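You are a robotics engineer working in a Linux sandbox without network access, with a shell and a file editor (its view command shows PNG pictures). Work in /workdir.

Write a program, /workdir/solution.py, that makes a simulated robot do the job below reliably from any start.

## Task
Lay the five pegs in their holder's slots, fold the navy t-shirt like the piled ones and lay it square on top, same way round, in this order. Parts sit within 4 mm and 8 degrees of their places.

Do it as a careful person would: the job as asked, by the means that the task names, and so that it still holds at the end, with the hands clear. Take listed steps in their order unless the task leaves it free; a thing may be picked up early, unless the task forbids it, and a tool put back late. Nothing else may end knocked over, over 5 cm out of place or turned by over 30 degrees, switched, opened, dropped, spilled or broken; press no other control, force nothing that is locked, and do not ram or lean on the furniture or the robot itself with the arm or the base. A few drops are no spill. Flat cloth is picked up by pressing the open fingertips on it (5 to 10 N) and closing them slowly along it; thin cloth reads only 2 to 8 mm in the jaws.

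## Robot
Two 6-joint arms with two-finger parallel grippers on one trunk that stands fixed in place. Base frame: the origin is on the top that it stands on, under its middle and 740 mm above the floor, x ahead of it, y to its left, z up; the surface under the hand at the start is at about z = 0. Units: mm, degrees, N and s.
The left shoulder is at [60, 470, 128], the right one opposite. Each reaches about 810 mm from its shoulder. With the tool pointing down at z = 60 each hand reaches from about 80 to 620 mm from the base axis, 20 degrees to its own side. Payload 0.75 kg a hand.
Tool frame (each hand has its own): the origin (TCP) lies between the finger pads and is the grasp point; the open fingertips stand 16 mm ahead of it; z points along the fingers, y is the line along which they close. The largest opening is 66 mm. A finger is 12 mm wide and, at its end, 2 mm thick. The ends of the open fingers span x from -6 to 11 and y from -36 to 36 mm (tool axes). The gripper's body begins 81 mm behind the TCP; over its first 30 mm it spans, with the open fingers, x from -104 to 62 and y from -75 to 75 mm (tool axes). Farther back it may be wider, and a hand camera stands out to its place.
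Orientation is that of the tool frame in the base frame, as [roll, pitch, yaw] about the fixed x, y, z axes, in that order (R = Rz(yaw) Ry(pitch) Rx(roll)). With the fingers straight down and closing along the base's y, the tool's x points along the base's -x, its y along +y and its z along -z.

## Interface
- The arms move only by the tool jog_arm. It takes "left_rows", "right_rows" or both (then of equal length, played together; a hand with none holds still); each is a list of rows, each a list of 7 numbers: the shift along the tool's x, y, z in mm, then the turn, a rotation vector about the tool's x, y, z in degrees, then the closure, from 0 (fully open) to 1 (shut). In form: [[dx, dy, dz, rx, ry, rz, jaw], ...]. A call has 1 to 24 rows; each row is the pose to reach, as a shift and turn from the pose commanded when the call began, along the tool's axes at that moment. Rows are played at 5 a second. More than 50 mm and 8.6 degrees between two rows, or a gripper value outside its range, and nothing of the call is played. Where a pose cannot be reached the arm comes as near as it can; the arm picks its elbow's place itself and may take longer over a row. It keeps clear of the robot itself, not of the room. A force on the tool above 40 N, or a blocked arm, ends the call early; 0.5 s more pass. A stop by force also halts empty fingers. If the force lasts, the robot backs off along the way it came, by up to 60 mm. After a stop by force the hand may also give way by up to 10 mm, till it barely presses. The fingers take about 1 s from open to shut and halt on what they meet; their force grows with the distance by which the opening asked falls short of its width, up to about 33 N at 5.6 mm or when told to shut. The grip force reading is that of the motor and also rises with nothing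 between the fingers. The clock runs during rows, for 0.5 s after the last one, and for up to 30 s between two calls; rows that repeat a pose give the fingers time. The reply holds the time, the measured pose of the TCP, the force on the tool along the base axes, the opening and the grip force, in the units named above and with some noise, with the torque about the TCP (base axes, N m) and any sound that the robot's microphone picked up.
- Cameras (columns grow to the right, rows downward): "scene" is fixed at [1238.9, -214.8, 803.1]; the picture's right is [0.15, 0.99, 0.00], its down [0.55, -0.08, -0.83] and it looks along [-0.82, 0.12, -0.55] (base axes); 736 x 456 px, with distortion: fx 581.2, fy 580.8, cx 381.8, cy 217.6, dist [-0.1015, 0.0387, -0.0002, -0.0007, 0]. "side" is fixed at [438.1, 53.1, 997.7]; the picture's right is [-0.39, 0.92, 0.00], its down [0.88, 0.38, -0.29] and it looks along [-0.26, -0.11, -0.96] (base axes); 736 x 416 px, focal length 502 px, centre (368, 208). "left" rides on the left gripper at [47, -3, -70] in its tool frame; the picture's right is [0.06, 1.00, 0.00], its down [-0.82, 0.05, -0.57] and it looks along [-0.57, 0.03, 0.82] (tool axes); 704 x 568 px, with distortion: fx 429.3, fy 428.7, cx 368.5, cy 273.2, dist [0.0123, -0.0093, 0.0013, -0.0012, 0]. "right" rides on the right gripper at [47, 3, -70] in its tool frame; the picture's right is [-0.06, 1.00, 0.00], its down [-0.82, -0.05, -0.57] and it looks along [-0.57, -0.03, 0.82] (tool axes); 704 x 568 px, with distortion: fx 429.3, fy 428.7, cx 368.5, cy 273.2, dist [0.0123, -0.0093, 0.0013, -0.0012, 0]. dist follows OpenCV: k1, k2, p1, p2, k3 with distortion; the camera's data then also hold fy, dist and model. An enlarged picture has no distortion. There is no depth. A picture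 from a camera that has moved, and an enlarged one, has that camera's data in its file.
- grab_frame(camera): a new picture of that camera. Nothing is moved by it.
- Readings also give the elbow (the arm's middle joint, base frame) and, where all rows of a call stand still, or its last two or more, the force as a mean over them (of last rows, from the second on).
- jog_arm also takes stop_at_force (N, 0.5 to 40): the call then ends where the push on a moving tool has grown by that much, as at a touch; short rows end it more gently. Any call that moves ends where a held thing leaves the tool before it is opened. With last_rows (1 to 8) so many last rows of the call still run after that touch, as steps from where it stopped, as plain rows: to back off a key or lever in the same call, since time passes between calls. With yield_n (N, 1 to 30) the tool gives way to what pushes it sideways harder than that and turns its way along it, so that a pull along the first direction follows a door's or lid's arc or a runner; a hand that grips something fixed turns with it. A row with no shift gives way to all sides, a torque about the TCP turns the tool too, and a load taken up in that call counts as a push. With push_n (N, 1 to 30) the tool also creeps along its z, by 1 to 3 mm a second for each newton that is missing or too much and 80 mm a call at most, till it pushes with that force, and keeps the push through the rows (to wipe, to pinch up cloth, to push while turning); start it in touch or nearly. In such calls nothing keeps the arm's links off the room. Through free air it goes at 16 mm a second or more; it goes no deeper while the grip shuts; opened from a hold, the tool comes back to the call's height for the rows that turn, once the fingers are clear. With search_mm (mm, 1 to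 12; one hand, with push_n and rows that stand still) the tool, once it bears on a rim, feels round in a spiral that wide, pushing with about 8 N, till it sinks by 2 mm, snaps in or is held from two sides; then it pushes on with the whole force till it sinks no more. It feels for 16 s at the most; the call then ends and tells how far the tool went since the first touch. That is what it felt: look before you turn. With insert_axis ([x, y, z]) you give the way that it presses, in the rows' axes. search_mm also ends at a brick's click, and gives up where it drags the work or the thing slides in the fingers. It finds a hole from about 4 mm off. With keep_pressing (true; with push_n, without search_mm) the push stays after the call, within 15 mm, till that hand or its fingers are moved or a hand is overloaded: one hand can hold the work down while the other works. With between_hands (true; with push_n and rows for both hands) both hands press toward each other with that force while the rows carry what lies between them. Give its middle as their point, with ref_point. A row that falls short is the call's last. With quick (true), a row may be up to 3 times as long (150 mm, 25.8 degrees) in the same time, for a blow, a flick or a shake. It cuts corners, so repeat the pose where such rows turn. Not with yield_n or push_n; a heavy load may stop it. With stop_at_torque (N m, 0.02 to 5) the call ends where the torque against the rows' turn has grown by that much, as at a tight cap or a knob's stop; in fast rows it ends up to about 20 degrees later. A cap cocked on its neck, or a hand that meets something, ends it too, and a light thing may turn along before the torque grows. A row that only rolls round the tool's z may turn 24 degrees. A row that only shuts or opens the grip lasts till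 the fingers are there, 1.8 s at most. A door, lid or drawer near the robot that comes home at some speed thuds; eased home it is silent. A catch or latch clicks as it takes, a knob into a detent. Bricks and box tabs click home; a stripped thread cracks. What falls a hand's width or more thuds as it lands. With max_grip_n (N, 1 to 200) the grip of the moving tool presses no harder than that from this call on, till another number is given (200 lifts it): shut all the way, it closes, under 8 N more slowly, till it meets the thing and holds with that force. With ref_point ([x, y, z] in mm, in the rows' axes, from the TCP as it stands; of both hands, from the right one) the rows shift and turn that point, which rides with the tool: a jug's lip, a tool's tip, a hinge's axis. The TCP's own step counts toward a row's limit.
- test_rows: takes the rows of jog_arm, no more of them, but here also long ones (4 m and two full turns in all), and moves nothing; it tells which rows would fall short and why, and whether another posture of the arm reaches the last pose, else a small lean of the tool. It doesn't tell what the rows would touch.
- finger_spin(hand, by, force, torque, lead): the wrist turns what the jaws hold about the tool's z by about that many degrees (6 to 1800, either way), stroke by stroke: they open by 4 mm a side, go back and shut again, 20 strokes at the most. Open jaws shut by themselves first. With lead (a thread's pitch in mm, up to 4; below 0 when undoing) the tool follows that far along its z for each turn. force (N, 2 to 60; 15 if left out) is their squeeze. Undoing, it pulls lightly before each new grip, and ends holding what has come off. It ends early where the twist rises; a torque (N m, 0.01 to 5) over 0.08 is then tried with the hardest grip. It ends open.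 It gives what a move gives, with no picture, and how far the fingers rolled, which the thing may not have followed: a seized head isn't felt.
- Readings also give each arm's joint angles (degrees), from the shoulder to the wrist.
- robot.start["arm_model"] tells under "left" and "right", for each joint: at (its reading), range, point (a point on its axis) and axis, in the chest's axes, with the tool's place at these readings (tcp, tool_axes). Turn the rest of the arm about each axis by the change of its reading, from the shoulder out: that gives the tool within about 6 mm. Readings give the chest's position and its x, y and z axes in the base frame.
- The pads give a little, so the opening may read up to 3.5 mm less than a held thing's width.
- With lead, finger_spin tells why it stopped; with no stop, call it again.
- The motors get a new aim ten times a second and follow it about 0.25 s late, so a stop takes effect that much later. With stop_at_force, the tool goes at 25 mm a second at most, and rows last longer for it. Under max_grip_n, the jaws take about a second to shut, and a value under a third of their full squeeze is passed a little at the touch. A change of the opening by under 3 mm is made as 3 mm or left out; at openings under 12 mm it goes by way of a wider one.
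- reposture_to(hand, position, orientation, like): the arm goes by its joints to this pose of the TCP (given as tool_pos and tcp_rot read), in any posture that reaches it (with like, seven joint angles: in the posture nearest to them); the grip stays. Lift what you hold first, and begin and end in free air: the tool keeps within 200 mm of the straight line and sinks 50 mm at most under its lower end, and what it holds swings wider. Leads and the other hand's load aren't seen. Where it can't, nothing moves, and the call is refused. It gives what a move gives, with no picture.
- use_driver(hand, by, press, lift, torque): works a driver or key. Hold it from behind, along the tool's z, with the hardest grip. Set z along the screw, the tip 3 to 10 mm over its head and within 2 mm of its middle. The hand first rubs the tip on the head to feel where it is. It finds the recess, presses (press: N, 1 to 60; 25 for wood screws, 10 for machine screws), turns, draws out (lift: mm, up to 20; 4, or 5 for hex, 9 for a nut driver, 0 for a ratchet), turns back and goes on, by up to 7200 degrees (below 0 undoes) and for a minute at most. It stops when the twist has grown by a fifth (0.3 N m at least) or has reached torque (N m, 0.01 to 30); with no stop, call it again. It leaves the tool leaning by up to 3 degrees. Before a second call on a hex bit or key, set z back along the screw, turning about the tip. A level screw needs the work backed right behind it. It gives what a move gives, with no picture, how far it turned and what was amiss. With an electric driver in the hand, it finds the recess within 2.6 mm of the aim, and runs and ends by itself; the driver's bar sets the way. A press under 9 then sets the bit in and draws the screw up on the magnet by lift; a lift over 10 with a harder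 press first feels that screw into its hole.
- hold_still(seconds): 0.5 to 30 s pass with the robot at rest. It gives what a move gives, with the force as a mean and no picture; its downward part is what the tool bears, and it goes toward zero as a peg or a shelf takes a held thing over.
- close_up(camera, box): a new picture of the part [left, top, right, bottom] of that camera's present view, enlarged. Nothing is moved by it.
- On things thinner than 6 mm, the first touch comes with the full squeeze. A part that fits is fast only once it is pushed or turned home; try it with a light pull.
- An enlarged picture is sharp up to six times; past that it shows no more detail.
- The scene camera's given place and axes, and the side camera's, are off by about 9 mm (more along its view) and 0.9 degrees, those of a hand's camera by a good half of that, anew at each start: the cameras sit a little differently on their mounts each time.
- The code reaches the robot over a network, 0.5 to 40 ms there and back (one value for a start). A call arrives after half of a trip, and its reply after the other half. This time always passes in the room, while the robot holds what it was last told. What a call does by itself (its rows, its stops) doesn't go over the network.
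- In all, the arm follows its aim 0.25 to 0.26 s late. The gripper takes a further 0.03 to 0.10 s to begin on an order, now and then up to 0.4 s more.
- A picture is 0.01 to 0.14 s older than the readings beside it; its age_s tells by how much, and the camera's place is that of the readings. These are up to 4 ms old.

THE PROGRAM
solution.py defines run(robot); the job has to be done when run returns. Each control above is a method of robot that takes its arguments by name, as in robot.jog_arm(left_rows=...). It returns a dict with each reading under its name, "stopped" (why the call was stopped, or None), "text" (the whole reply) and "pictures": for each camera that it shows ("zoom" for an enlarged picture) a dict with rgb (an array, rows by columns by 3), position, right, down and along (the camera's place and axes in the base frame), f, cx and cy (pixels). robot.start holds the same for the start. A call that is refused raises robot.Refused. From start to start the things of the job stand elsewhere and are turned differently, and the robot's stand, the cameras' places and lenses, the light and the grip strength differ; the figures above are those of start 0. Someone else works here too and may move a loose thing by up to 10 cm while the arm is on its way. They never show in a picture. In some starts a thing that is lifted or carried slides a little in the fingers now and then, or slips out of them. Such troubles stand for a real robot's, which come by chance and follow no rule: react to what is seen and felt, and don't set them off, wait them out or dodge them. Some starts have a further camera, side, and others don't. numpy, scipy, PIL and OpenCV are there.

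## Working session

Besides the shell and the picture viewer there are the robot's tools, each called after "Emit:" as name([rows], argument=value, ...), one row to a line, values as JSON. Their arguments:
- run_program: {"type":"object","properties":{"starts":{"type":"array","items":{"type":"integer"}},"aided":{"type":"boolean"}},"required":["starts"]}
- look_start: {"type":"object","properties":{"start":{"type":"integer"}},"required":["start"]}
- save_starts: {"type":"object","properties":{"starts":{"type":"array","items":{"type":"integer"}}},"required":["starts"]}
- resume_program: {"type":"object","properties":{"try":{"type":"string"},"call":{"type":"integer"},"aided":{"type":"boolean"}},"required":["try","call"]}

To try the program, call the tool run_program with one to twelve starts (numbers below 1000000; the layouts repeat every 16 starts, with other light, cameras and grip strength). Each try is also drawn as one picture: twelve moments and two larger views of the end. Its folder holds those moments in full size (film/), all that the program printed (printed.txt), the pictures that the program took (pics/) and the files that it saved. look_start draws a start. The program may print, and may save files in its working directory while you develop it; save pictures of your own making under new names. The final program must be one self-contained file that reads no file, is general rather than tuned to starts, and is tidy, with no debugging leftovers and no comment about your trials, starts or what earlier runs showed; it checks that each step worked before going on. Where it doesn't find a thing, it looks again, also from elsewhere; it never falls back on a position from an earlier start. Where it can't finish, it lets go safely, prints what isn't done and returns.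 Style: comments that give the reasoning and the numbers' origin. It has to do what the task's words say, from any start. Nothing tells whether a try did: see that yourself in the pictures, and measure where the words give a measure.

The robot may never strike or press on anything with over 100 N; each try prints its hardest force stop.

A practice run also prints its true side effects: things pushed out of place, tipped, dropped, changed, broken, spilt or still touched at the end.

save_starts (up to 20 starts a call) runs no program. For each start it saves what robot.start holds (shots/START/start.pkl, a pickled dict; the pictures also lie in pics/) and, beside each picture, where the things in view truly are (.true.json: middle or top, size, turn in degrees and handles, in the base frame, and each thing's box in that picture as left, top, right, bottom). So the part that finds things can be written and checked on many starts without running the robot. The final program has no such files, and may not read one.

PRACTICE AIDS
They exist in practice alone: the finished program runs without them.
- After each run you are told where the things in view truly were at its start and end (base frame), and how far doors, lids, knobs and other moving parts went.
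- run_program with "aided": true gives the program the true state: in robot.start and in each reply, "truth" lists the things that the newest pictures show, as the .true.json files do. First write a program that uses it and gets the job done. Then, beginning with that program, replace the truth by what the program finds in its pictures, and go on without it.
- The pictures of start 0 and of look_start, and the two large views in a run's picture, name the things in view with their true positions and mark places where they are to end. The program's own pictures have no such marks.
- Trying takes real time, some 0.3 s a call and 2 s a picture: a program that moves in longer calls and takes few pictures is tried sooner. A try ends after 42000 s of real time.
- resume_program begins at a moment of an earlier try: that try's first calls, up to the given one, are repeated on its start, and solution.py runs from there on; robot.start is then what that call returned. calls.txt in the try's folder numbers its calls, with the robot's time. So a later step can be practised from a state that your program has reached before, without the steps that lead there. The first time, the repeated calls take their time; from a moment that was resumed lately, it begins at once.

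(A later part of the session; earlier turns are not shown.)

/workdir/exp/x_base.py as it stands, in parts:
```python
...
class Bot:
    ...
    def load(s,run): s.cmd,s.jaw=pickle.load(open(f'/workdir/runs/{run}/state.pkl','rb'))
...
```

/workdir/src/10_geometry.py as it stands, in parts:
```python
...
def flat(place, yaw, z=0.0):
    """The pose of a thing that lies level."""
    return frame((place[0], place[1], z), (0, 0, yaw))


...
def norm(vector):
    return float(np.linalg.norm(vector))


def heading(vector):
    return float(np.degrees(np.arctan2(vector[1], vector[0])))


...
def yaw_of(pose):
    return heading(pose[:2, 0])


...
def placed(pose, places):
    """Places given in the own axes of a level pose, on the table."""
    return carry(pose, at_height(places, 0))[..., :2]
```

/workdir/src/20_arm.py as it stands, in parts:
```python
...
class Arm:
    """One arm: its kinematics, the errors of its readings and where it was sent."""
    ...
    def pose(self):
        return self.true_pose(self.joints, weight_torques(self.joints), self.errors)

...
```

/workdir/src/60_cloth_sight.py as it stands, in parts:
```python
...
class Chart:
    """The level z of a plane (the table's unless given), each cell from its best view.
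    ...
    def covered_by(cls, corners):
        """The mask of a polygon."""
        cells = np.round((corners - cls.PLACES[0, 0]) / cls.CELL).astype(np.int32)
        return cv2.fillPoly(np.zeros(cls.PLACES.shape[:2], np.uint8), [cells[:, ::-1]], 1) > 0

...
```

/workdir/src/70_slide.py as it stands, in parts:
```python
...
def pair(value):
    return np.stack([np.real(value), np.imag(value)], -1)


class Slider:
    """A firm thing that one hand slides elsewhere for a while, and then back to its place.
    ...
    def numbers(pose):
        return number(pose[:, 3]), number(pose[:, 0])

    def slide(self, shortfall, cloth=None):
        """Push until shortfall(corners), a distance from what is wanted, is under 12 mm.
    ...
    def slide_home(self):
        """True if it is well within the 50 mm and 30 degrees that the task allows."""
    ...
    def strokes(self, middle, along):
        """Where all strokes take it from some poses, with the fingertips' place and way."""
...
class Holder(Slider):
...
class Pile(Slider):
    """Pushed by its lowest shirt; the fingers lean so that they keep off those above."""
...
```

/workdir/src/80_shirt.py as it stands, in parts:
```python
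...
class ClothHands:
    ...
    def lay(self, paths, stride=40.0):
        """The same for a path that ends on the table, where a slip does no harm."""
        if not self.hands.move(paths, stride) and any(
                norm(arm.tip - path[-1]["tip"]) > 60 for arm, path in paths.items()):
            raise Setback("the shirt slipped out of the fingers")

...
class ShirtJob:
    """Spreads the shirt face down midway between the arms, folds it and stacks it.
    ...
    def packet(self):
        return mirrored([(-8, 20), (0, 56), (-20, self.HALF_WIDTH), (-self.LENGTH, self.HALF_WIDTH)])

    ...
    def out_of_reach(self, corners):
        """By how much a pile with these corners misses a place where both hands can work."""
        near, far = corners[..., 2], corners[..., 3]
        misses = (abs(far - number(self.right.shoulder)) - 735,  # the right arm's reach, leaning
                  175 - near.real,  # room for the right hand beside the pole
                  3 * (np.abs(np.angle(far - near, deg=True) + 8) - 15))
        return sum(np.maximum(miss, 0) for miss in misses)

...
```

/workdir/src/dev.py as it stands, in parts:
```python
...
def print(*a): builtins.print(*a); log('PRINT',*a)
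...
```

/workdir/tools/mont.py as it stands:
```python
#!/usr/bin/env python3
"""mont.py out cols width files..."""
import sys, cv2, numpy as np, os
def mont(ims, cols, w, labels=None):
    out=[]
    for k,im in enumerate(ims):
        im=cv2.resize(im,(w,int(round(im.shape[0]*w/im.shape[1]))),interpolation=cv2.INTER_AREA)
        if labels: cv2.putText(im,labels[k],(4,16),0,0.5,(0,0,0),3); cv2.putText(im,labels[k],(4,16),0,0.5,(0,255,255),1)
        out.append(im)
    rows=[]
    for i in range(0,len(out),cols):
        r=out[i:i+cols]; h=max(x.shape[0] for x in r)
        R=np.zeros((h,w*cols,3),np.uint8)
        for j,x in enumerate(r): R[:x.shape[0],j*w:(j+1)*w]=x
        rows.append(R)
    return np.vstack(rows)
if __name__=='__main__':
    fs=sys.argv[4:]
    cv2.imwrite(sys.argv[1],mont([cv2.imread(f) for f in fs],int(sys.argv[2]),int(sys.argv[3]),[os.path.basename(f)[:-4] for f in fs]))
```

```bash
cd /workdir && cat src/40_calibration.py
```

```text
# --------------------------------------------------------------- calibration

# The way from a hand's camera through between its fingertips, in the tool frame.
SIGHT_LINE = np.array([-0.45, 0, 0.89])
POLE_CLEARANCE = 150.0  # the trunk is a pole on the base axis; a hand is 104 mm to its side


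def vantage(arm, target, distance, turn=0.0, lean=0.0):
    """A step that shows the target between the open fingers, this far beyond them.

    turn counts from the arm's bearing, and lean away from its shoulder.
    """
    bearing = arm.bearing(target)
    for extra in sorted(range(-30, 60, 3), key=abs):
        leaned = (lean + extra) * toward(bearing)
        sight = tool_pose((0, 0, 0), bearing + turn, leaned)[:3, :3] @ SIGHT_LINE
        tip = at_height(target, 0) - distance * sight
        if (tip[2] > 130 and tip[0] > 90 and norm(tip[:2]) > POLE_CLEARANCE + 30
                and norm(tip[:2] - arm.shoulder[:2]) > 190
                and arm.reaches(tool_pose(tip, bearing + turn, leaned))):
            return step(tip, bearing + turn, leaned, FULL_OPENING)
    return None


def fingertip_corners(dark):
    """Pixels of the two corners of each fingertip, from the mask of the open fingers."""
    rows, columns = np.nonzero(dark)
    pixels, corners = np.column_stack([columns, rows]), []
    for inward, half in ((1, columns < dark.shape[1] / 2), (-1, columns >= dark.shape[1] / 2)):
        finger = pixels[half & (rows < dark.shape[0] / 2)]
        for way in ((0.8 * inward, -0.6), (inward, 0.12)):
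            reach = finger @ way
            corners.append(finger[reach > reach.max() - 0.7].mean(0) + 0.7 * np.array(way))
    return np.array(corners)


class Eyes:
    """The three cameras that every start has, and the errors of their readings.

    The readings put a hand's camera up to 6 degrees wrong. Pegs and holder lie still on
    the table, so seeing them from several postures tells those errors, by least squares.
    """

    def __init__(self, robot, hands):
        self.robot = robot
        self.cameras = {arm.name: Camera(arm.name, arm) for arm in hands.both}
        self.cameras["scene"] = Camera("scene")
        for name, camera in self.cameras.items():
            camera.learn_wood(View(camera, robot.start["pictures"][name]))
        self.views = []
        self.landmarks = []  # (kind, [x, y, yaw])
        self.sightings = []  # (view, landmark's number, its points, their pixels, noise in px)
        self.fingertips = {}  # camera: (view, points in the tool frame, their pixels)

    def look(self, name):
        picture = self.robot.grab_frame(camera=name)["pictures"][name]
        return View(self.cameras[name], picture)

    def study(self, view):
        """Add what a view shows to the evidence, and improve the errors by it."""
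        view.camera.learn_wood(view)
        self.views.append(view)
        self._record(view)
        self._solve()

    def conclude(self):
        """Find the fingertips, then measure all views anew with the errors taken out."""
        for camera in self.cameras.values():
            views = [view for view in self.views if view.camera is camera]
            if camera.arm and len(views) > 2:
                self._find_fingers(camera, views)
        self._solve()
        self.sightings = []
        for view in self.views:
            self._record(view)
        self._solve()

    def holder(self):
        poses = [flat(place, place[2]) for kind, place in self.landmarks if kind == "holder"]
        return poses[-1] if poses else None

    def pegs(self):
        return [place[:2] for kind, place in self.landmarks if kind == "peg"]

    def _find_fingers(self, camera, views):
        # The fingers are what stays dark, and in place, in every picture.
        dark = np.sort([view.brightness for view in views], axis=0)[-2] < 0.55
        _, labels = cv2.connectedComponents(dark.astype(np.uint8))
        middle = dark.shape[0] // 2
        dark &= np.isin(labels, labels[middle - 40:middle + 80, [0, -1]])
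        camera.fingers = grown(dark, 4)
        points = [(TIP[0] + along, side * FULL_OPENING / 2, TIP[2])
                  for side in (-1, 1) for along in (4.9, -4.9)]
        try:
            pixels = fingertip_corners(dark)
        except ValueError:
            return
        if np.abs(views[0].project(carry(views[0].tool, points)) - pixels).max() < 80:
            self.fingertips[camera] = (views[0], np.array(points), pixels)

    def _record(self, view):
        seen = []
        for pose, share in find_pegs(view, least=0.72):
            seen.append(("peg", pose, np.array([(-25.0, 0, 8), (25, 0, 8)]), 1.0))
        found = find_holder(view, sizes=(8, 8, 15, 3, 3, 5))
        if found and len(found[1]) > 110:
            pose, edges = found
            corners = edges[[np.argmax(edges @ (x, y, 0)) for x in (-1, 1) for y in (-1, 1)]]
            seen.append(("holder", pose, corners, 0.3))
        for (kind, pose, points, blur), number in zip(seen, self._identify(seen)):
            pixels = view.project(carry(pose, points))
            if number is None:
                number = len(self.landmarks)
                self.landmarks.append((kind, np.array([*pose[:2, 3], yaw_of(pose)])))
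            elif abs(wrap(yaw_of(pose) - self.landmarks[number][1][2])) > 90:
                points = points * (-1, -1, 1)  # the holder looks the same from both sides
            noise = 0.3 + blur * view.pixels_per_mm(pose[:3, 3])
            self.sightings.append((view, number, points, pixels, noise))

    def _identify(self, seen):
        """Each thing's landmark, under the one shift of the view that pairs up most."""
        pairs = [(index, number, place[:2] - pose[:2, 3])
                 for index, (kind, pose, _, _) in enumerate(seen)
                 for number, (sort, place) in enumerate(self.landmarks)
                 if kind == sort and norm(place[:2] - pose[:2, 3]) < 80
                 and abs(wrap(place[2] - yaw_of(pose), 360 if kind == "peg" else 180)) < 14]
        best, numbers = 0, {}
        for _, _, shift in pairs:
            agreed = {index: number for index, number, gap in pairs if norm(gap - shift) < 28}
            if len(agreed) - norm(shift) / 90 > best:
                best, numbers = len(agreed) - norm(shift) / 90, agreed
        return [numbers.get(index) for index in range(len(seen))]

    def _solve(self):
        cameras = list(self.cameras.values())
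        sizes = np.concatenate([camera.error_sizes for camera in cameras])
        cuts = np.cumsum([len(camera.errors) for camera in cameras])

        def misfit(unknowns):
            scaled, places = unknowns[:cuts[-1]], unknowns[cuts[-1]:].reshape(-1, 3)
            errors = dict(zip(cameras, np.split(scaled * sizes, cuts[:-1])))
            poses = {view: view.pose_with(errors[view.camera]) for view in self.views}
            things = [flat(place, place[2]) for place in places]
            terms = [(view.project(carry(things[number], points), poses[view]) - pixels) / noise
                     for view, number, points, pixels, noise in self.sightings]
            for camera, (view, points, pixels) in self.fingertips.items():
                mount = nudged(camera.arm.mount, errors[camera][15:])
                terms.append((view.project(points, mount) - pixels) / 1.5)
            terms = np.concatenate([np.zeros((0, 2))] + terms)
            # Far misses count for little: the thing may have been moved in between.
            misses = np.linalg.norm(terms, axis=1, keepdims=True) + 1e-9
            return np.r_[(terms * 3 * np.sqrt(np.log1p((misses / 3) ** 2)) / misses).ravel(), scaled]

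        guess = np.concatenate([camera.errors / camera.error_sizes for camera in cameras]
                               + [place for _, place in self.landmarks])
        result = least_squares(misfit, guess, max_nfev=25, ftol=1e-3)
        log("solve", len(self.sightings), len(self.landmarks), round(result.cost, 1), result.nfev)  #dev
        errors = np.split(result.x[:cuts[-1]] * sizes, cuts[:-1])
        for camera, solved in zip(cameras, errors):
            camera.errors[:] = solved
        for (_, place), solved in zip(self.landmarks, result.x[cuts[-1]:].reshape(-1, 3)):
            place[:] = solved
        for view in self.views:
            view.place()


class Cell:
    """The robot with its hands and eyes."""

    # Views for the calibration, as distance, turn and lean: the wrist's errors only part
    # from the camera's when it rolls, and the shoulder's from the elbow's when the reach varies.
    STUDY_VIEWS = ((330, 0, 0), (270, 80, 0), (200, 0, -25), (270, -80, 0), (220, -140, 20),
                   (380, 0, 25), (200, 30, 10))

    def __init__(self, robot):
        self.robot = robot
        self.hands = Hands(robot)
        self.eyes = Eyes(robot, self.hands)
        self.left, self.right = self.hands.both

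    def rest_step(self, arm):
        """Ahead of the arm's own shoulder and high: clear of the other arm and of the view."""
        return step((270, arm.side * 500, 300), 0, (0, 0), FULL_OPENING)

    def rest(self, *arms):
        """Raise these hands and take them aside."""
        paths = {}
        for arm in arms:
            if norm(arm.aim["tip"] - self.rest_step(arm)["tip"]) > 1:
                paths[arm] = [self.rise_step(arm), self.rest_step(arm)]
        if paths:
            self.hands.move(paths, stride=46)

    def rise_step(self, arm, height=130):
        tip = arm.aim["tip"]
        return step(at_height(tip, max(tip[2], height)))

    def view_from(self, arm, pose_step):
        # The step is held for two rows more, since a picture is older than its readings.
        self.hands.go(arm, self.rise_step(arm), pose_step, step(rows=2), stride=46)
        return self.eyes.look(arm.name)

    def look_at(self, place, distance):
        """A view of a place on the table by the hand on whose side it is."""
        arm = self.left if place[1] > 0 else self.right
        self.rest(self.hands.other(arm))
        return self.view_from(arm, vantage(arm, place, distance) or self.rest_step(arm))

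    def let_go(self):
        """Lower what a hand still holds, open the fingers and rise."""
        for arm in self.hands.both:
            if arm.aim["opening"] < 5 and arm.width > 0.8:
                self.hands.go(arm, step(at_height(arm.aim["tip"], 25)), stop_at_force=15)
            if arm.aim["opening"] < 30:
                self.hands.go(arm, step(opening=30))
            self.hands.go(arm, self.rise_step(arm))

    def calibrate(self):
        for arm in self.hands.both:
            self.hands.anchor(arm)
        self.rest(*self.hands.both)
        self.eyes.study(self.eyes.look("scene"))
        for arm in self.hands.both:
            for number, (distance, turn, lean) in enumerate(self.STUDY_VIEWS):
                target = self._study_target(arm, number)
                pose_step = vantage(arm, target, distance, turn * arm.side, lean)
                if pose_step:
                    self.eyes.study(self.view_from(arm, pose_step))
            self.rest(arm)
        self.eyes.conclude()
        log_calibration(self)  #dev

    def _study_target(self, arm, number):
        """The holder or the nearest pegs by turns; failing both, the table ahead."""
        holder, pegs = self.eyes.holder(), self.eyes.pegs()
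        if holder is not None and number % 3 != 1 and norm(holder[:2, 3] - arm.shoulder[:2]) < 680:
            return holder[:2, 3]
        pegs.sort(key=lambda place: norm(place - arm.shoulder[:2]))
        return np.mean(pegs[:3], axis=0) if pegs else np.array([350, 150.0 * arm.side])
```

```bash
cd /workdir && cat tools/lib.py && cat > tools/t_slide.py <<'EOF'
exec(open('/workdir/tools/lib.py').read())
H={0:(325,-342,-177),1:(268,-224,96),2:(372,-128,-8),3:(198,-179,-139),4:(442,-390,133),5:(322,-246,167),6:(275,-200,-81),7:(289,-337,85),8:(375,-324,176),9:(435,-227,77),10:(342,-311,-73),11:(288,-412,-102),12:(286,-221,95),13:(410,-444,-91),14:(409,-296,41),15:(254,-193,97)}
P={0:(412,508,4),1:(389,606,-3),2:(303,590,16),3:(309,539,-7),4:(252,294,11),5:(352,448,6),6:(371,622,14),7:(378,543,-13),8:(345,525,-7),9:(358,594,0),10:(315,630,10),11:(330,600,30),12:(300,560,-18),13:(351,345,14),14:(305,545,21),15:(315,590,32)}
st=pickle.load(open('/workdir/shots/0/start.pkl','rb')); lay=pickle.load(open('/workdir/v/layouts.pkl','rb'))
class C: hands=None; left=Arm('left',st); right=Arm('right',st)
table=Chart.covered_by(np.array([(0,-525),(560,-525),(560,900),(0,900.)])); packet=Chart.covered_by(np.array([(325,-105),(570,-105),(570,105),(325,105.)]))
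def truth_of(s): return ''
def log(*a): pass
gain=float(sys.argv[1]); im=np.full((650,1460,3),255,'u1'); ims=[]
def draw(s,col): cv2.polylines(im,[(placed(s.pose,s.HALF*[(1,1),(-1,1),(-1,-1),(1,-1)])[:,::-1]+(640,-30)).astype('i4')],1,col,2)
def push(s,side,bend,length):
    keep=Slider.BENDS; Slider.BENDS=keep*gain
    m,a,_,_=(v[side,bend,length] for v in s.strokes(*s.numbers(s.pose))); Slider.BENDS=keep
    s.pose=flat(pair(m),heading(pair(a))); out.append(f'[{side} {np.degrees(keep.ravel()[bend])*length*14:.0f} {length*14}]'); draw(s,col)
Slider.push=push; Holder.locate=Pile.locate=lambda s:None
class J: right=C.right
near=lambda c:ShirtJob.out_of_reach(J,c)
for k in [int(a) for a in sys.argv[2:]] or range(16):
    im=np.full((650,1460,3),255,'u1'); im[cv2.resize(packet.astype('u1'),None,fx=2,fy=2)>0]=(200,150,150); im[530]=0; im[:,115]=0
    for m,r in Slider.FEET: cv2.circle(im,(int(m[1])+640,int(m[0])-30),r,(0,0,0),-1)
    t=time.time(); out=[]; h=Holder(C,table,flat(H[k],H[k][2])); draw(h,(0,0,0)); col=(0,0,255); out.append('%.0f'%h.slide(lambda c:c.imag.max(-1)+297,lay[k][2])); col=(0,160,0); out.append(h.slide_home()); out.append('|')
    p=Pile(C,table); p.pose=flat(P[k],P[k][2]); draw(p,(0,0,0)); col=(255,0,0); out.append('%.0f'%p.slide(lambda c:297-c.imag.min(-1),Chart.covered_by(np.array([(250,-300),(430,-300),(430,20),(250,20.)]))))
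    col=(0,0,255); out.append('%.0f'%p.slide(near,packet)); out.append((p.pose[:2,3].round().tolist(),round(yaw_of(p.pose)))); col=(0,160,0); out.append(p.slide_home()); out.append((round(norm(p.pose[:2,3]-P[k][:2])),round(yaw_of(p.pose)-P[k][2])))
    print(k,*out,round(time.time()-t,1)); ims.append(im)
cv2.imwrite('/workdir/v/m.png',mont(ims,3,640,[str(s) for s in range(16)]))
EOF
python3 tools/t_slide.py 1.0
```

```text
import sys, glob, pickle, json, time, os
sys.path.insert(0,'/workdir/tools')
from mont import mont
exec(''.join(open(f).read() for f in sorted(glob.glob('/workdir/src/[0-8]*.py'))))
np.set_printoptions(precision=1,suppress=True,linewidth=200)
log=print
_d=open('/workdir/src/dev.py').read(); exec(_d[_d.index('def chart_picture'):_d.index('def log_chart')])
def log_chart(*a): pass
class Run:
    def __init__(s,d,state='state'):
        s.d=f'/workdir/runs/{d}'; s.st=pickle.load(open(f'{s.d}/{state}.pkl' if '/' not in state else f'/workdir/runs/{state}.pkl','rb')); start=pickle.load(open('/workdir/shots/0/start.pkl','rb')); s.cams={}
        for n,c in s.st['cams'].items():
            arm=None
            if n!='scene': arm=Arm(n,start); arm.__dict__.update(s.st['arms'][n])
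            cam=s.cams[n]=Camera(n,arm); cam.errors[:]=c['errors']; cam.wood_samples=c['wood_samples']; cam.fingers=c['fingers']
    def files(s,cam=''): return sorted(glob.glob(f'{s.d}/pics/*{cam}.png'))
    def view(s,n):
        f=n if isinstance(n,str) else glob.glob(f'{s.d}/pics/{n:03d}_*.png')[0]
        p=json.load(open(f[:-4]+'.json')); p['rgb']=cv2.imread(f)[...,::-1].copy(); return View(s.cams[os.path.basename(f)[:-4].split('_')[1]],p)
def rectify(v,pose,z,half=(60,100),res=6):
    g=np.stack(np.meshgrid(np.arange(-half[1],half[1],1/res),np.arange(-half[0],half[0],1/res)),-1)[...,::-1]
    return v.sample(v.rgb[...,::-1],carry(pose,at_height(g,z))).clip(0,255).astype('u1')
0 [1 0 56] -11 [3 0 56] True | -96 [3 -27 224] 0 ([376.0, 289.0], -23) [1 27 224] True (0, 0) 1.8
1 [2 0 140] -11 [0 0 140] True | -196 [3 -18 294] 0 ([329.0, 319.0], -21) [1 18 294] True (0, 0) 2.2
2 [2 17 70] [3 0 266] -0 [1 -17 56] [1 0 210] True | -157 [3 -20 336] 0 ([337.0, 258.0], -4) [1 20 336] True (0, 0) 3.1
3 [1 0 294] -7 [3 0 294] True | -121 [3 7 112] [3 0 154] 0 ([301.0, 273.0], 0) [1 0 168] [1 -6 98] True (2, 1) 2.4
4 1 True | [0 0 70] [1 -12 98] 1 [3 0 140] 0 ([310.0, 265.0], -1) [2 3 56] [1 8 28] True (3, 0) 1.9
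5 [1 0 154] -3 [3 0 154] True | -32 [3 -25 140] 0 ([336.0, 310.0], -19) [1 25 140] True (0, 0) 1.7
6 [0 0 168] -10 [2 0 168] True | -192 [3 -37 308] 2 ([347.0, 320.0], -23) [1 37 308] True (0, 0) 2.0
7 [2 0 14] -0 True | -114 [3 0 252] 0 ([321.0, 297.0], -13) [1 0 252] True (0, 0) 1.4
8 [1 0 70] -6 [3 0 70] True | -107 [3 0 238] 0 ([316.0, 289.0], -7) [1 0 238] True (0, 0) 1.9
9 [2 0 140] -2 [0 0 140] True | -190 [3 -17 280] 6 ([317.0, 318.0], -17) [1 17 280] True (0, 0) 1.8
10 [0 -3 56] -3 [2 3 56] True | -206 [3 -20 336] 0 ([315.0, 296.0], -10) [1 20 336] True (0, 0) 2.1
11 -52 True | -149 [3 -53 294] 0 ([348.0, 317.0], -23) [1 53 294] True (0, 0) 1.0
12 [2 0 140] -10 [0 0 140] True | -124 [1 17 56] [3 0 336] 0 ([302.0, 279.0], -1) [1 -16 266] [2 0 42] True (8, 1) 3.2
13 -99 True | [1 0 98] -10 [3 -20 168] 0 ([339.0, 273.0], -6) [1 17 70] [0 3 14] True (2, -1) 1.8
14 [2 15 126] -6 [0 4 14] [0 -20 112] True | -104 [3 -32 266] 0 ([328.0, 283.0], -11) [1 32 266] True (0, 0) 2.8
15 [2 0 168] -6 [0 0 168] True | -138 [3 -53 294] 0 ([342.0, 308.0], -21) [1 53 294] True (0, 0) 2.2
```

```bash
cd /workdir && python3 tools/t_slide.py 1.3 && echo && python3 tools/t_slide.py 0.7
```

```text
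0 [1 0 56] -11 [3 0 56] True | -96 [3 -27 224] [1 4 14] 7 ([367.0, 306.0], -25) [1 25 210] True (12, 3) 2.2
1 [2 0 140] -11 [0 0 140] True | -196 [3 -18 294] [1 3 14] 12 ([322.0, 336.0], -23) [1 17 280] True (11, 2) 2.3
2 [2 17 70] [3 0 280] -10 [1 -20 168] [1 7 112] True | -157 [3 -20 336] 0 ([320.0, 257.0], -10) [1 8 70] [1 0 140] [1 15 126] True (2, 4) 4.2
3 [1 0 294] -7 [3 0 294] True | -121 [3 7 112] [3 0 168] 0 ([309.0, 259.0], 2) [1 0 154] [1 -8 126] True (2, -1) 2.8
4 1 True | [0 0 70] [1 -12 98] 8 [3 0 126] 0 ([306.0, 279.0], -4) [1 -2 14] [2 17 56] True (5, 4) 2.0
5 [1 0 154] -3 [3 0 154] True | -32 [3 -25 140] [1 4 14] 3 ([333.0, 325.0], -21) [1 30 126] [3 -13 70] [1 4 70] True (9, 1) 3.1
6 [0 0 168] -10 [2 0 168] True | -192 [3 -37 308] [1 7 28] [3 17 70] 5 ([316.0, 284.0], -3) [1 -23 126] [1 34 112] [1 -13 56] [1 17 56] True (2, 1) 4.7
7 [2 0 14] -0 True | -114 [3 0 252] 0 ([321.0, 297.0], -13) [1 0 252] True (0, 0) 1.6
8 [1 0 70] -6 [3 0 70] True | -107 [3 0 238] 0 ([316.0, 289.0], -7) [1 0 238] True (0, 0) 2.3
9 [2 0 140] -2 [0 0 140] True | -190 [3 -17 280] [3 13 42] 11 ([295.0, 280.0], -5) [1 -13 224] [1 24 98] [2 -4 14] True (9, 2) 3.0
10 [0 -3 56] -4 [2 3 56] True | -206 [3 -20 336] [3 8 28] [0 2 14] 0 ([306.0, 269.0], -3) [1 0 294] [1 13 70] True (2, 3) 3.1
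11 -52 True | -149 [3 -53 294] [1 10 42] [3 20 84] 9 ([313.0, 278.0], 1) [1 -20 168] [3 3 14] [1 55 182] [3 0 98] [1 -20 84] True (3, -8) 3.8
12 [2 0 140] -10 [0 0 140] True | -124 [1 17 56] [3 0 364] 6 ([331.0, 252.0], 4) [1 -18 294] [2 0 70] True (6, -1) 3.2
13 -99 True | [1 0 98] -10 [3 -20 168] 0 ([330.0, 274.0], -12) [1 21 70] [0 2 28] True (7, 3) 1.5
14 [2 15 126] -13 [0 -23 126] [1 4 14] True | -104 [3 -32 266] [1 7 28] 8 ([314.0, 312.0], -12) [1 29 238] True (19, 4) 2.8
15 [2 0 168] -6 [0 0 168] True | -138 [3 -53 294] [1 13 42] [3 17 70] [3 -1 14] 0 ([312.0, 268.0], 0) [1 -17 140] [1 29 98] [1 12 98] True (14, 0) 4.3

0 [1 0 56] -11 [3 0 56] True | -96 [3 -27 224] [3 1 14] 4 ([387.0, 272.0], -14) [1 14 238] True (14, -8) 1.7
1 [2 0 140] -11 [0 0 140] True | -196 [3 -18 294] [3 -1 14] 0 ([338.0, 303.0], -16) [1 0 70] [1 14 238] True (14, -3) 2.8
2 [2 17 70] [2 1 14] [3 0 266] -3 [1 0 266] [0 -10 84] True | -157 [3 -20 336] [2 -2 28] 0 ([327.0, 258.0], 1) [1 0 210] [1 15 126] True (9, -5) 4.3
3 [1 0 294] -7 [3 0 294] True | -121 [3 7 112] [3 0 140] 7 ([294.0, 288.0], -2) [1 0 182] [1 -4 70] True (3, 2) 2.1
4 1 True | [0 0 70] [1 -12 98] 5 [3 -8 126] 0 ([309.0, 279.0], -3) [2 10 56] [1 4 14] True (2, -4) 1.9
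5 [1 0 154] -3 [3 0 154] True | -32 [3 -25 140] [3 -3 14] 1 ([342.0, 295.0], -13) [1 18 154] [2 4 14] True (5, -4) 2.5
6 [0 0 168] -10 [2 0 168] True | -192 [3 -37 308] [3 -7 28] 3 ([370.0, 290.0], -17) [1 18 154] [1 10 56] [1 8 126] True (13, -5) 3.9
7 [2 0 14] -0 True | -114 [3 0 252] 0 ([321.0, 297.0], -13) [1 0 252] True (0, 0) 1.4
8 [1 0 70] -6 [3 0 70] True | -107 [3 0 238] 0 ([316.0, 289.0], -7) [1 0 238] True (0, 0) 2.0
9 [2 0 140] -2 [0 0 140] True | -190 [3 -17 280] [3 -2 14] 1 ([326.0, 302.0], -13) [2 -4 14] [1 18 294] True (4, -4) 2.8
10 [0 -3 56] -1 [2 0 56] True | -206 [3 -20 336] [3 -3 14] 2 ([331.0, 281.0], -6) [1 15 252] [1 6 98] True (11, -2) 2.9
11 -52 True | -149 [3 -53 294] [3 -8 42] 8 ([380.0, 275.0], -12) [1 40 336] [2 13 42] True (7, -5) 1.6
12 [2 0 140] -10 [0 0 140] True | -124 [1 17 56] [3 5 42] [3 0 294] 7 ([295.0, 279.0], -3) [2 3 28] [1 -17 280] True (4, 6) 3.3
13 -99 True | [1 0 98] -10 [3 -20 168] [3 -4 14] 2 ([347.0, 260.0], -3) [1 15 84] [0 4 14] True (7, -4) 1.9
14 [2 15 126] 1 [3 5 28] [0 -8 126] [1 -4 14] True | -104 [3 -32 266] [3 -2 28] 2 ([349.0, 257.0], -3) [1 18 294] [2 8 28] True (3, -5) 4.0
15 [2 0 168] -6 [0 0 168] True | -138 [3 -53 294] [3 -5 42] 10 ([377.0, 267.0], -9) [1 40 336] [2 8 28] True (5, -6) 3.4
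```

```bash
cd /workdir && cat src/50_pegs.py
```

```text
# ---------------------------------------------------------------------- pegs

class PegJob:
    """Lays the pegs in the slots with the right hand; the left hands on what only it reaches.

    A slot leaves a peg 1.6 mm on each side and 1.9 mm at each end, and no room for fingers.
    """

    GRIP_HEIGHT = 7.5  # the fingertips take only the peg's upper half
    GRIP_OFFSET = 6.0  # toward the camera, which then sees both ends of the peg
    TILT = 12.0  # with the prongs 7 mm down in a slot the fingertips are still above its rim
    SIDE_LOOKS = ((200, -100), (480, -100), (480, -400), (250, -300), (250, 150), (480, 150),
                  (300, 380))

    def __init__(self, cell):
        self.cell, self.hands, self.eyes = cell, cell.hands, cell.eyes
        self.right = cell.right
        self.holder = self.eyes.holder()
        self.filled = [False] * len(SLOT_OFFSETS)
        self.loose = []
        self.scene = None
        self.tried = []  # where pegs have been reached for, so that others go first next time

    def run(self):
        """True once a look shows a peg down in each slot."""
        setbacks = 0
        for _ in range(25):
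            try:
                self.survey()
                if all(self.filled):
                    return True
                self.move_one()
                setbacks = 0
            except Setback as setback:
                print("Pegs:", setback)
                self.cell.let_go()
                setbacks += 1
                if setbacks > 4:
                    break
        return False

    # ---- looking

    def slot(self, number, turn=0):
        return nudged(self.holder, (0, SLOT_OFFSETS[number], SLOT_FLOOR, 0, 0, turn))

    def over_holder(self, place, margin=0.0):
        local = carry(inverse(self.holder), at_height(place, 0))[:2]
        return bool(np.all(np.abs(local) < HOLDER_SIZE / 2 + margin))

    def survey(self):
        """Find the holder, the slots that are filled and the pegs that are still loose."""
        places = itertools.cycle(self.SIDE_LOOKS)
        for attempt in range(10):
            views = None if self.holder is None else self.inspect_slots()
            if views:
                break
            if attempt % 3 == 0:
                self.cell.rest(*self.hands.both)
                found = find_holder(self.eyes.look("scene"), sizes=(8, 8, 8, 1.5, 1.5, 5))
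            else:
                found = find_holder(self.cell.look_at(next(places), 260))
            self.holder = found and flat(found[0][:2, 3], yaw_of(found[0]))
        else:
            raise Setback("the holder is not to be seen")
        if all(self.filled):
            return
        self.loose = []
        self.scene = self.eyes.look("scene")
        for view in views + [self.scene]:
            self.note_pegs(view)
        for place in self.SIDE_LOOKS:
            if self.loose:
                return
            self.note_pegs(self.cell.look_at(place, 260), least=0.3)
        if not self.loose:
            raise Setback("no loose peg is to be seen")

    def inspect_slots(self):
        """View the holder from two sides, or from all four if a peg seems to sit high.

        Each view is placed by the holder itself. Returns none if that has gone.
        """
        self.cell.rest(self.cell.left)
        views = []
        yaws = sorted((yaw_of(self.holder) + turn for turn in range(0, 360, 90)),
                      key=lambda yaw: abs(wrap(yaw - self.right.aim["yaw"])))
        for yaw in yaws:
            centre = self.holder[:2, 3]
            pose_step = vantage(self.right, centre, 170, wrap(yaw - self.right.bearing(centre)))
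            if not pose_step:
                continue
            view = self.cell.view_from(self.right, pose_step)
            seen = self.sight_holder(view)
            if seen is None:
                continue
            if not views or norm(seen[:2, 3] - centre) > 6:
                views, self.holder = [], flat(seen[:2, 3], yaw_of(seen))
            view.pose = self.holder @ inverse(seen) @ view.pose
            views.append(view)
            if len(views) > 1:
                heights = [self.height_in_slot(views, number) for number in range(len(self.filled))]
                # An end on the rim is 7.4 mm up; seated, a peg rocks by 1.6 mm on its spring.
                self.filled = [height is not None and height < 4.2 for height in heights]
                log("filled", self.filled, self.holder[:3, 3], round(yaw_of(self.holder), 1), truth_slots())  #dev
                if self.filled.count(False) == heights.count(None):
                    break
        return views if len(views) > 1 else None

    def sight_holder(self, view):
        """The holder's pose in a view, turned so that its slots keep their numbers."""
        sizes = (4, 4, 3, 0.5, 0.5, 2)
        found = fit_holder(view, self.holder, sizes) or find_holder(view, self.holder)
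        if not found:
            return None
        return nudged(found[0], (0, 0, 0, 0, 0, 180 * (found[0][:2, 0] @ self.holder[:2, 0] < 0)))

    def height_in_slot(self, views, number):
        """How far the higher end of the slot's peg is off the floor; None without a peg."""
        slot = self.slot(number)
        patches = [PegPatch(view, carry(slot, (0, 0, PEG_TOP)), 60, lowest=10) for view in views]
        patches = [patch for patch in patches if patch.judge(slot)[0] > 0.25]
        if len(patches) < 2:
            return None
        pose = max((fit_peg(patches, self.slot(number, turn), (4, 4, 4, 0, 6, 6))
                    for turn in (0, 180)),
                   key=lambda pose: sum(sum(patch.judge(pose)) for patch in patches))
        ends = carry(inverse(slot) @ pose, [(-38, 0, 0), (38, 0, 0)])
        seen = np.mean([patch.judge(pose)[0] for patch in patches])
        log("  slot", number, round(seen, 2), ends[0], ends[1])  #dev
        inside = np.all(np.abs(ends[:, :2]) < [(42.5, 4), (42.5, 9)])
        return np.abs(ends[:, 2]).max() if seen > 0.55 and inside else np.inf

    def pegs_in(self, view, least):
        """The pegs in a view, but for those that are seated."""
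        taken = [self.slot(number)[:2, 3] for number in np.flatnonzero(self.filled)]
        for pose, _ in find_pegs(view, least):
            if self.over_holder(pose[:2, 3], 15):
                # It lies between the holder's floor and its rim, not on the table.
                height = (SLOT_FLOOR + RIM) / 2
                place = view.locate(view.project(carry(pose, (0, 0, 10))), height + 10)[0]
                if self.over_holder(place):
                    if view is self.scene:
                        continue  # too slanting a view to tell a seated peg from another
                    pose = flat(place, yaw_of(pose), height)
            if all(norm(pose[:2, 3] - place) > 14 for place in taken):
                yield pose

    def note_pegs(self, view, least=0.5):
        for pose in self.pegs_in(view, least):
            if all(norm(pose[:2, 3] - other[:2, 3]) > 14 for other in self.loose):
                self.loose.append(pose)

    def peg_in_hand(self, view, expected):
        """The peg's pose in the tool frame, or None if the picture does not make it plain."""
        if not 12 < view.camera.arm.width < 24:
            raise Setback("the fingers hold no peg")
        pose = view.tool @ expected
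        patch = PegPatch(view, carry(pose, (0, 0, 10)), pale=True)
        for _ in range(3):
            pose = fit_peg([patch], pose, (8, 1, 3, 0.5, 5, 2))
        seen, clear = patch.judge(pose)
        change = inverse(view.tool @ expected) @ pose  #dev
        log("  in hand", round(seen, 2), round(clear, 2), change[:3, 3], turn_of(change))  #dev
        return inverse(view.tool) @ pose if seen > 0.72 and clear > 0.88 else None

    # ---- choosing

    def best_grip(self, arm, peg):
        """The cheapest way to take the peg across its waist, as (cost, yaw, pitch, roll).

        A lean along the peg does no harm; one across it rolls the peg in the fingers.
        """
        place = peg[:2, 3]
        grips = sorted((abs(pitch + 1) + 3 * abs(roll) + abs(wrap(yaw - arm.bearing(place))) / 40,
                        yaw, pitch, roll)
                       for yaw in (yaw_of(peg), yaw_of(peg) + 180)
                       for pitch in range(-35, 36, 5) for roll in range(-15, 16, 5))
        for cost, yaw, pitch, roll in grips:
            lean = pitch * toward(yaw) + roll * toward(yaw + 90)
            grip_place = place - self.GRIP_OFFSET * toward(yaw)
            if all(arm.reaches(tool_pose(at_height(grip_place, z), yaw, lean)) for z in (3, 40)):
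                return cost, yaw, pitch, roll
        return None

    def move_one(self):
        def trouble(peg):
            tries = sum(norm(peg[:2, 3] - place) < 20 for place in self.tried)
            return tries - self.over_holder(peg[:2, 3]), norm(peg[:2, 3] - self.holder[:2, 3])
        peg = min(self.loose, key=trouble)
        self.tried.append(peg[:2, 3])
        grips = {arm: self.best_grip(arm, peg) for arm in self.hands.both}
        costs = {arm: grip[0] + (22 if arm is self.cell.left else 0)
                 for arm, grip in grips.items() if grip}
        if not costs:
            raise Setback("a peg is out of reach")
        arm = min(costs, key=costs.get)
        log("peg", peg[:3, 3], round(yaw_of(peg)), arm.name, grips[arm])  #dev
        self.cell.rest(self.hands.other(arm))
        expected = self.pick(arm, peg)
        held = self.peg_in_hand(self.eyes.look(arm.name), expected)
        # A peg that is badly held, or by the left hand, is laid down and taken anew.
        if held is None or arm is not self.right or not self.seat(held):
            self.lay_aside(arm, expected if held is None else held, peg)

    def slot_path(self, held, number, turn):
        """The tool's poses to look at the slot, hover over it, dip into it and slide home.

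        The prongs go in first, 6 mm clear of the slot's end, and then slide up to that end;
        from there the nose cannot miss.
        """
        def tool(gap, height):
            prongs = frame((gap - SLOT_SIZE[0] / 2, 0, RIM - SLOT_FLOOR + height),
                           (0, -self.TILT, 0))
            return (self.slot(number, turn) @ prongs @ frame((PEG_LENGTH / 2, 0, -PEG_BOTTOM))
                    @ inverse(held))
        hover = tool(6, 5)
        look = hover.copy()
        look[:3, 3] += (carry(self.slot(number), (0, 0, RIM - SLOT_FLOOR))
                        - carry(hover, TIP + 60 * SIGHT_LINE))
        return look, hover, tool(6, -5.5), tool(0, -5.5)

    def choose_slot(self, held):
        """An empty slot and the way round that the hand reaches with least roll of the wrist."""
        choices = []
        for number, turn in itertools.product(range(len(self.filled)), (0, 180)):
            tools = self.slot_path(held, number, turn)
            roll = abs(self.right.joints_for(tools[-1])[5])
            if not self.filled[number] and roll < 155 and all(map(self.right.reaches, tools)):
                choices.append((roll // 30, number, turn))
        return min(choices)[1:] if choices else None

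    def near_cloth(self, places, radius):
        ring = radius * np.array([(0, 0)] + [toward(angle) for angle in range(0, 360, 30)])
        grid = at_height(np.asarray(places)[:, None, :2] + ring, 10)
        return self.scene.sample(self.scene.navy, grid).max(1) > 0.5

    # ---- handling

    def pick(self, arm, peg):
        """Take the peg; returns the pose that it should now have in the tool frame."""
        self.hands.go(arm, self.cell.rise_step(arm))
        for _ in range(3):
            grip = self.best_grip(arm, peg)
            if not grip:
                raise Setback("a peg is out of reach")
            _, yaw, pitch, roll = grip
            lean = pitch * toward(yaw) + roll * toward(yaw + 90)
            # The hand stands off along its line of sight, which keeps the peg in view.
            sight = tool_pose((0, 0, 0), yaw, lean)[:3, :3] @ SIGHT_LINE
            back = peg[:3, 3] - 70 * sight
            high = at_height(back, 130 if norm(back[:2] - arm.tip[:2]) > 60 else back[2])
            self.hands.go(arm, step(high, yaw, lean, FULL_OPENING), step(back), step(rows=1))
            seen = self.sight_peg(arm, peg)
            stayed = (norm(seen[:2, 3] - peg[:2, 3]) < 20
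                      and abs(wrap(yaw_of(seen) - yaw_of(peg), 180)) < 15)
            peg = seen
            if stayed:
                break
        yaw += wrap(yaw_of(peg) - yaw, 180)
        lean = pitch * toward(yaw) + roll * toward(yaw + 90)
        height = RIM + 2.5 if self.over_holder(peg[:2, 3], 12) else self.GRIP_HEIGHT
        grip_point = at_height(peg[:2, 3] - self.GRIP_OFFSET * toward(yaw), height)
        # 32 mm leaves 7 mm on each side, and keeps off what lies next to the peg.
        self.hands.go(arm, step(grip_point + (0, 0, 18), yaw, lean, 32), stride=25)
        self.hands.settle(arm, 2.0)
        self.hands.go(arm, step(grip_point, rows=2))
        self.hands.settle(arm, 2.2, tries=2)
        self.hands.go(arm, step(opening=0))
        expected = inverse(tool_pose(arm.tip, yaw, pitch * toward(yaw))) @ peg
        expected[1, 3] = 0
        self.hands.go(arm, step(grip_point + (0, 0, 40)), stride=20)
        return expected

    def sight_peg(self, arm, peg):
        pegs = list(self.pegs_in(self.eyes.look(arm.name), least=0.3))
        if not pegs:
            raise Setback("a peg is no longer where it was")
        seen = min(pegs, key=lambda pose: norm(pose[:2, 3] - peg[:2, 3]))
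        log("  sighted", seen[:3, 3], round(yaw_of(seen), 1), truth_near(seen))  #dev
        return seen

    def travel(self, arm, tool):
        """Carry the peg low, so that it cannot fall far; 115 mm clears the heaped shirt."""
        end = step_to(tool)
        line = np.linspace(arm.aim["tip"][:2], end["tip"][:2], 30)
        line = line[np.linalg.norm(line - line[0], axis=1) > 40]
        height = 115 if len(line) and self.near_cloth(line, 30).any() else 58
        over = dict(end, tip=at_height(end["tip"], max(height, end["tip"][2])))
        self.hands.go(arm, step(at_height(arm.aim["tip"], height)), over, end, step(rows=1),
                      stride=30)

    def lay_aside(self, arm, held, peg):
        """Lay the peg on a clear spot from which the right hand takes it upright."""
        spots = np.array(list(itertools.product(range(170, 460, 30), range(-340, 61, 30))), float)
        spots = spots[~self.near_cloth(spots, 35) & ~self.near_cloth(spots, 70)]
        others = [other[:2, 3] for other in self.loose if other is not peg]
        spots = [spot for spot in spots if not self.over_holder(spot, 55)
                 and 220 < norm(spot - self.right.shoulder[:2]) < 560]
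        spots.sort(key=lambda spot: norm(spot - peg[:2, 3])
                   + sum(20 * max(0, 85 - norm(spot - other)) for other in others))
        yaw = yaw_of(arm.pose @ held)
        for spot, turn in itertools.product(spots, sorted(range(-180, 180, 30), key=abs)):
            above, down = (flat(spot, yaw + turn, z) @ inverse(held) for z in (20, 2))
            if arm.reaches(above) and arm.reaches(down):
                break
        else:
            raise Setback("there is no clear spot for a peg")
        log("  aside", spot)  #dev
        self.travel(arm, above)
        if arm.width < 12:
            raise Setback("a peg slipped out of the fingers")
        self.hands.settle(arm, 3)
        self.hands.go(arm, step_to(down), step(rows=2), stride=10)
        self.hands.go(arm, step(opening=34))
        self.hands.go(arm, self.cell.rise_step(arm, 60))

    def seat(self, held):
        """Put the held peg in a slot. False if it is still in the fingers."""
        arm = self.right
        for _ in range(4):
            choice = self.choose_slot(held)
            if not choice:
                return False
            # One camera sees both peg and holder, so its own errors drop out.
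            self.travel(arm, self.slot_path(held, *choice)[0])
            view = self.eyes.look(arm.name)
            seen = self.peg_in_hand(view, held)
            held = held if seen is None else seen
            holder = self.sight_holder(view)
            if holder is None:
                log("  holder not seen")  #dev
                return False
            moved = norm(holder[:2, 3] - self.holder[:2, 3]) > 12
            log("  holder", (inverse(self.holder) @ holder)[:3, 3], turn_of(inverse(self.holder) @ holder))  #dev
            self.holder = flat(holder[:2, 3], yaw_of(holder), holder[2, 3])
            if not moved and self.dip(*self.slot_path(held, *choice)[1:]):
                return True
        return False

    def dip(self, hover, inside, home):
        """Lower the prongs into the slot and let go. False if they land on its rim."""
        arm = self.right
        for _ in range(2):
            self.hands.go(arm, step_to(hover), stride=12)
            self.hands.settle(arm, 0.7, tries=5, axes=hover[:3, 1])
            self.hands.go(arm, step_to(inside), stride=4)
            log("  dip", arm.miss() @ hover[:3, :3], arm.miss()[2].round(1))  #dev
            if arm.miss()[2] > 3.3:
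                continue
            self.hands.go(arm, step_to(home), stride=4)
            held_width = arm.width
            self.hands.go(arm, step(opening=held_width + 9))
            # Fingers that cannot open are wedged in the slot, and would lift the holder.
            if arm.width > held_width + 5:
                self.hands.go(arm, self.cell.rise_step(arm, 55), stride=15)
                return True
            log("  wedged")  #dev
            self.hands.go(arm, step(opening=0))
            break
        self.hands.go(arm, step_to(hover), stride=12)
        return False
```

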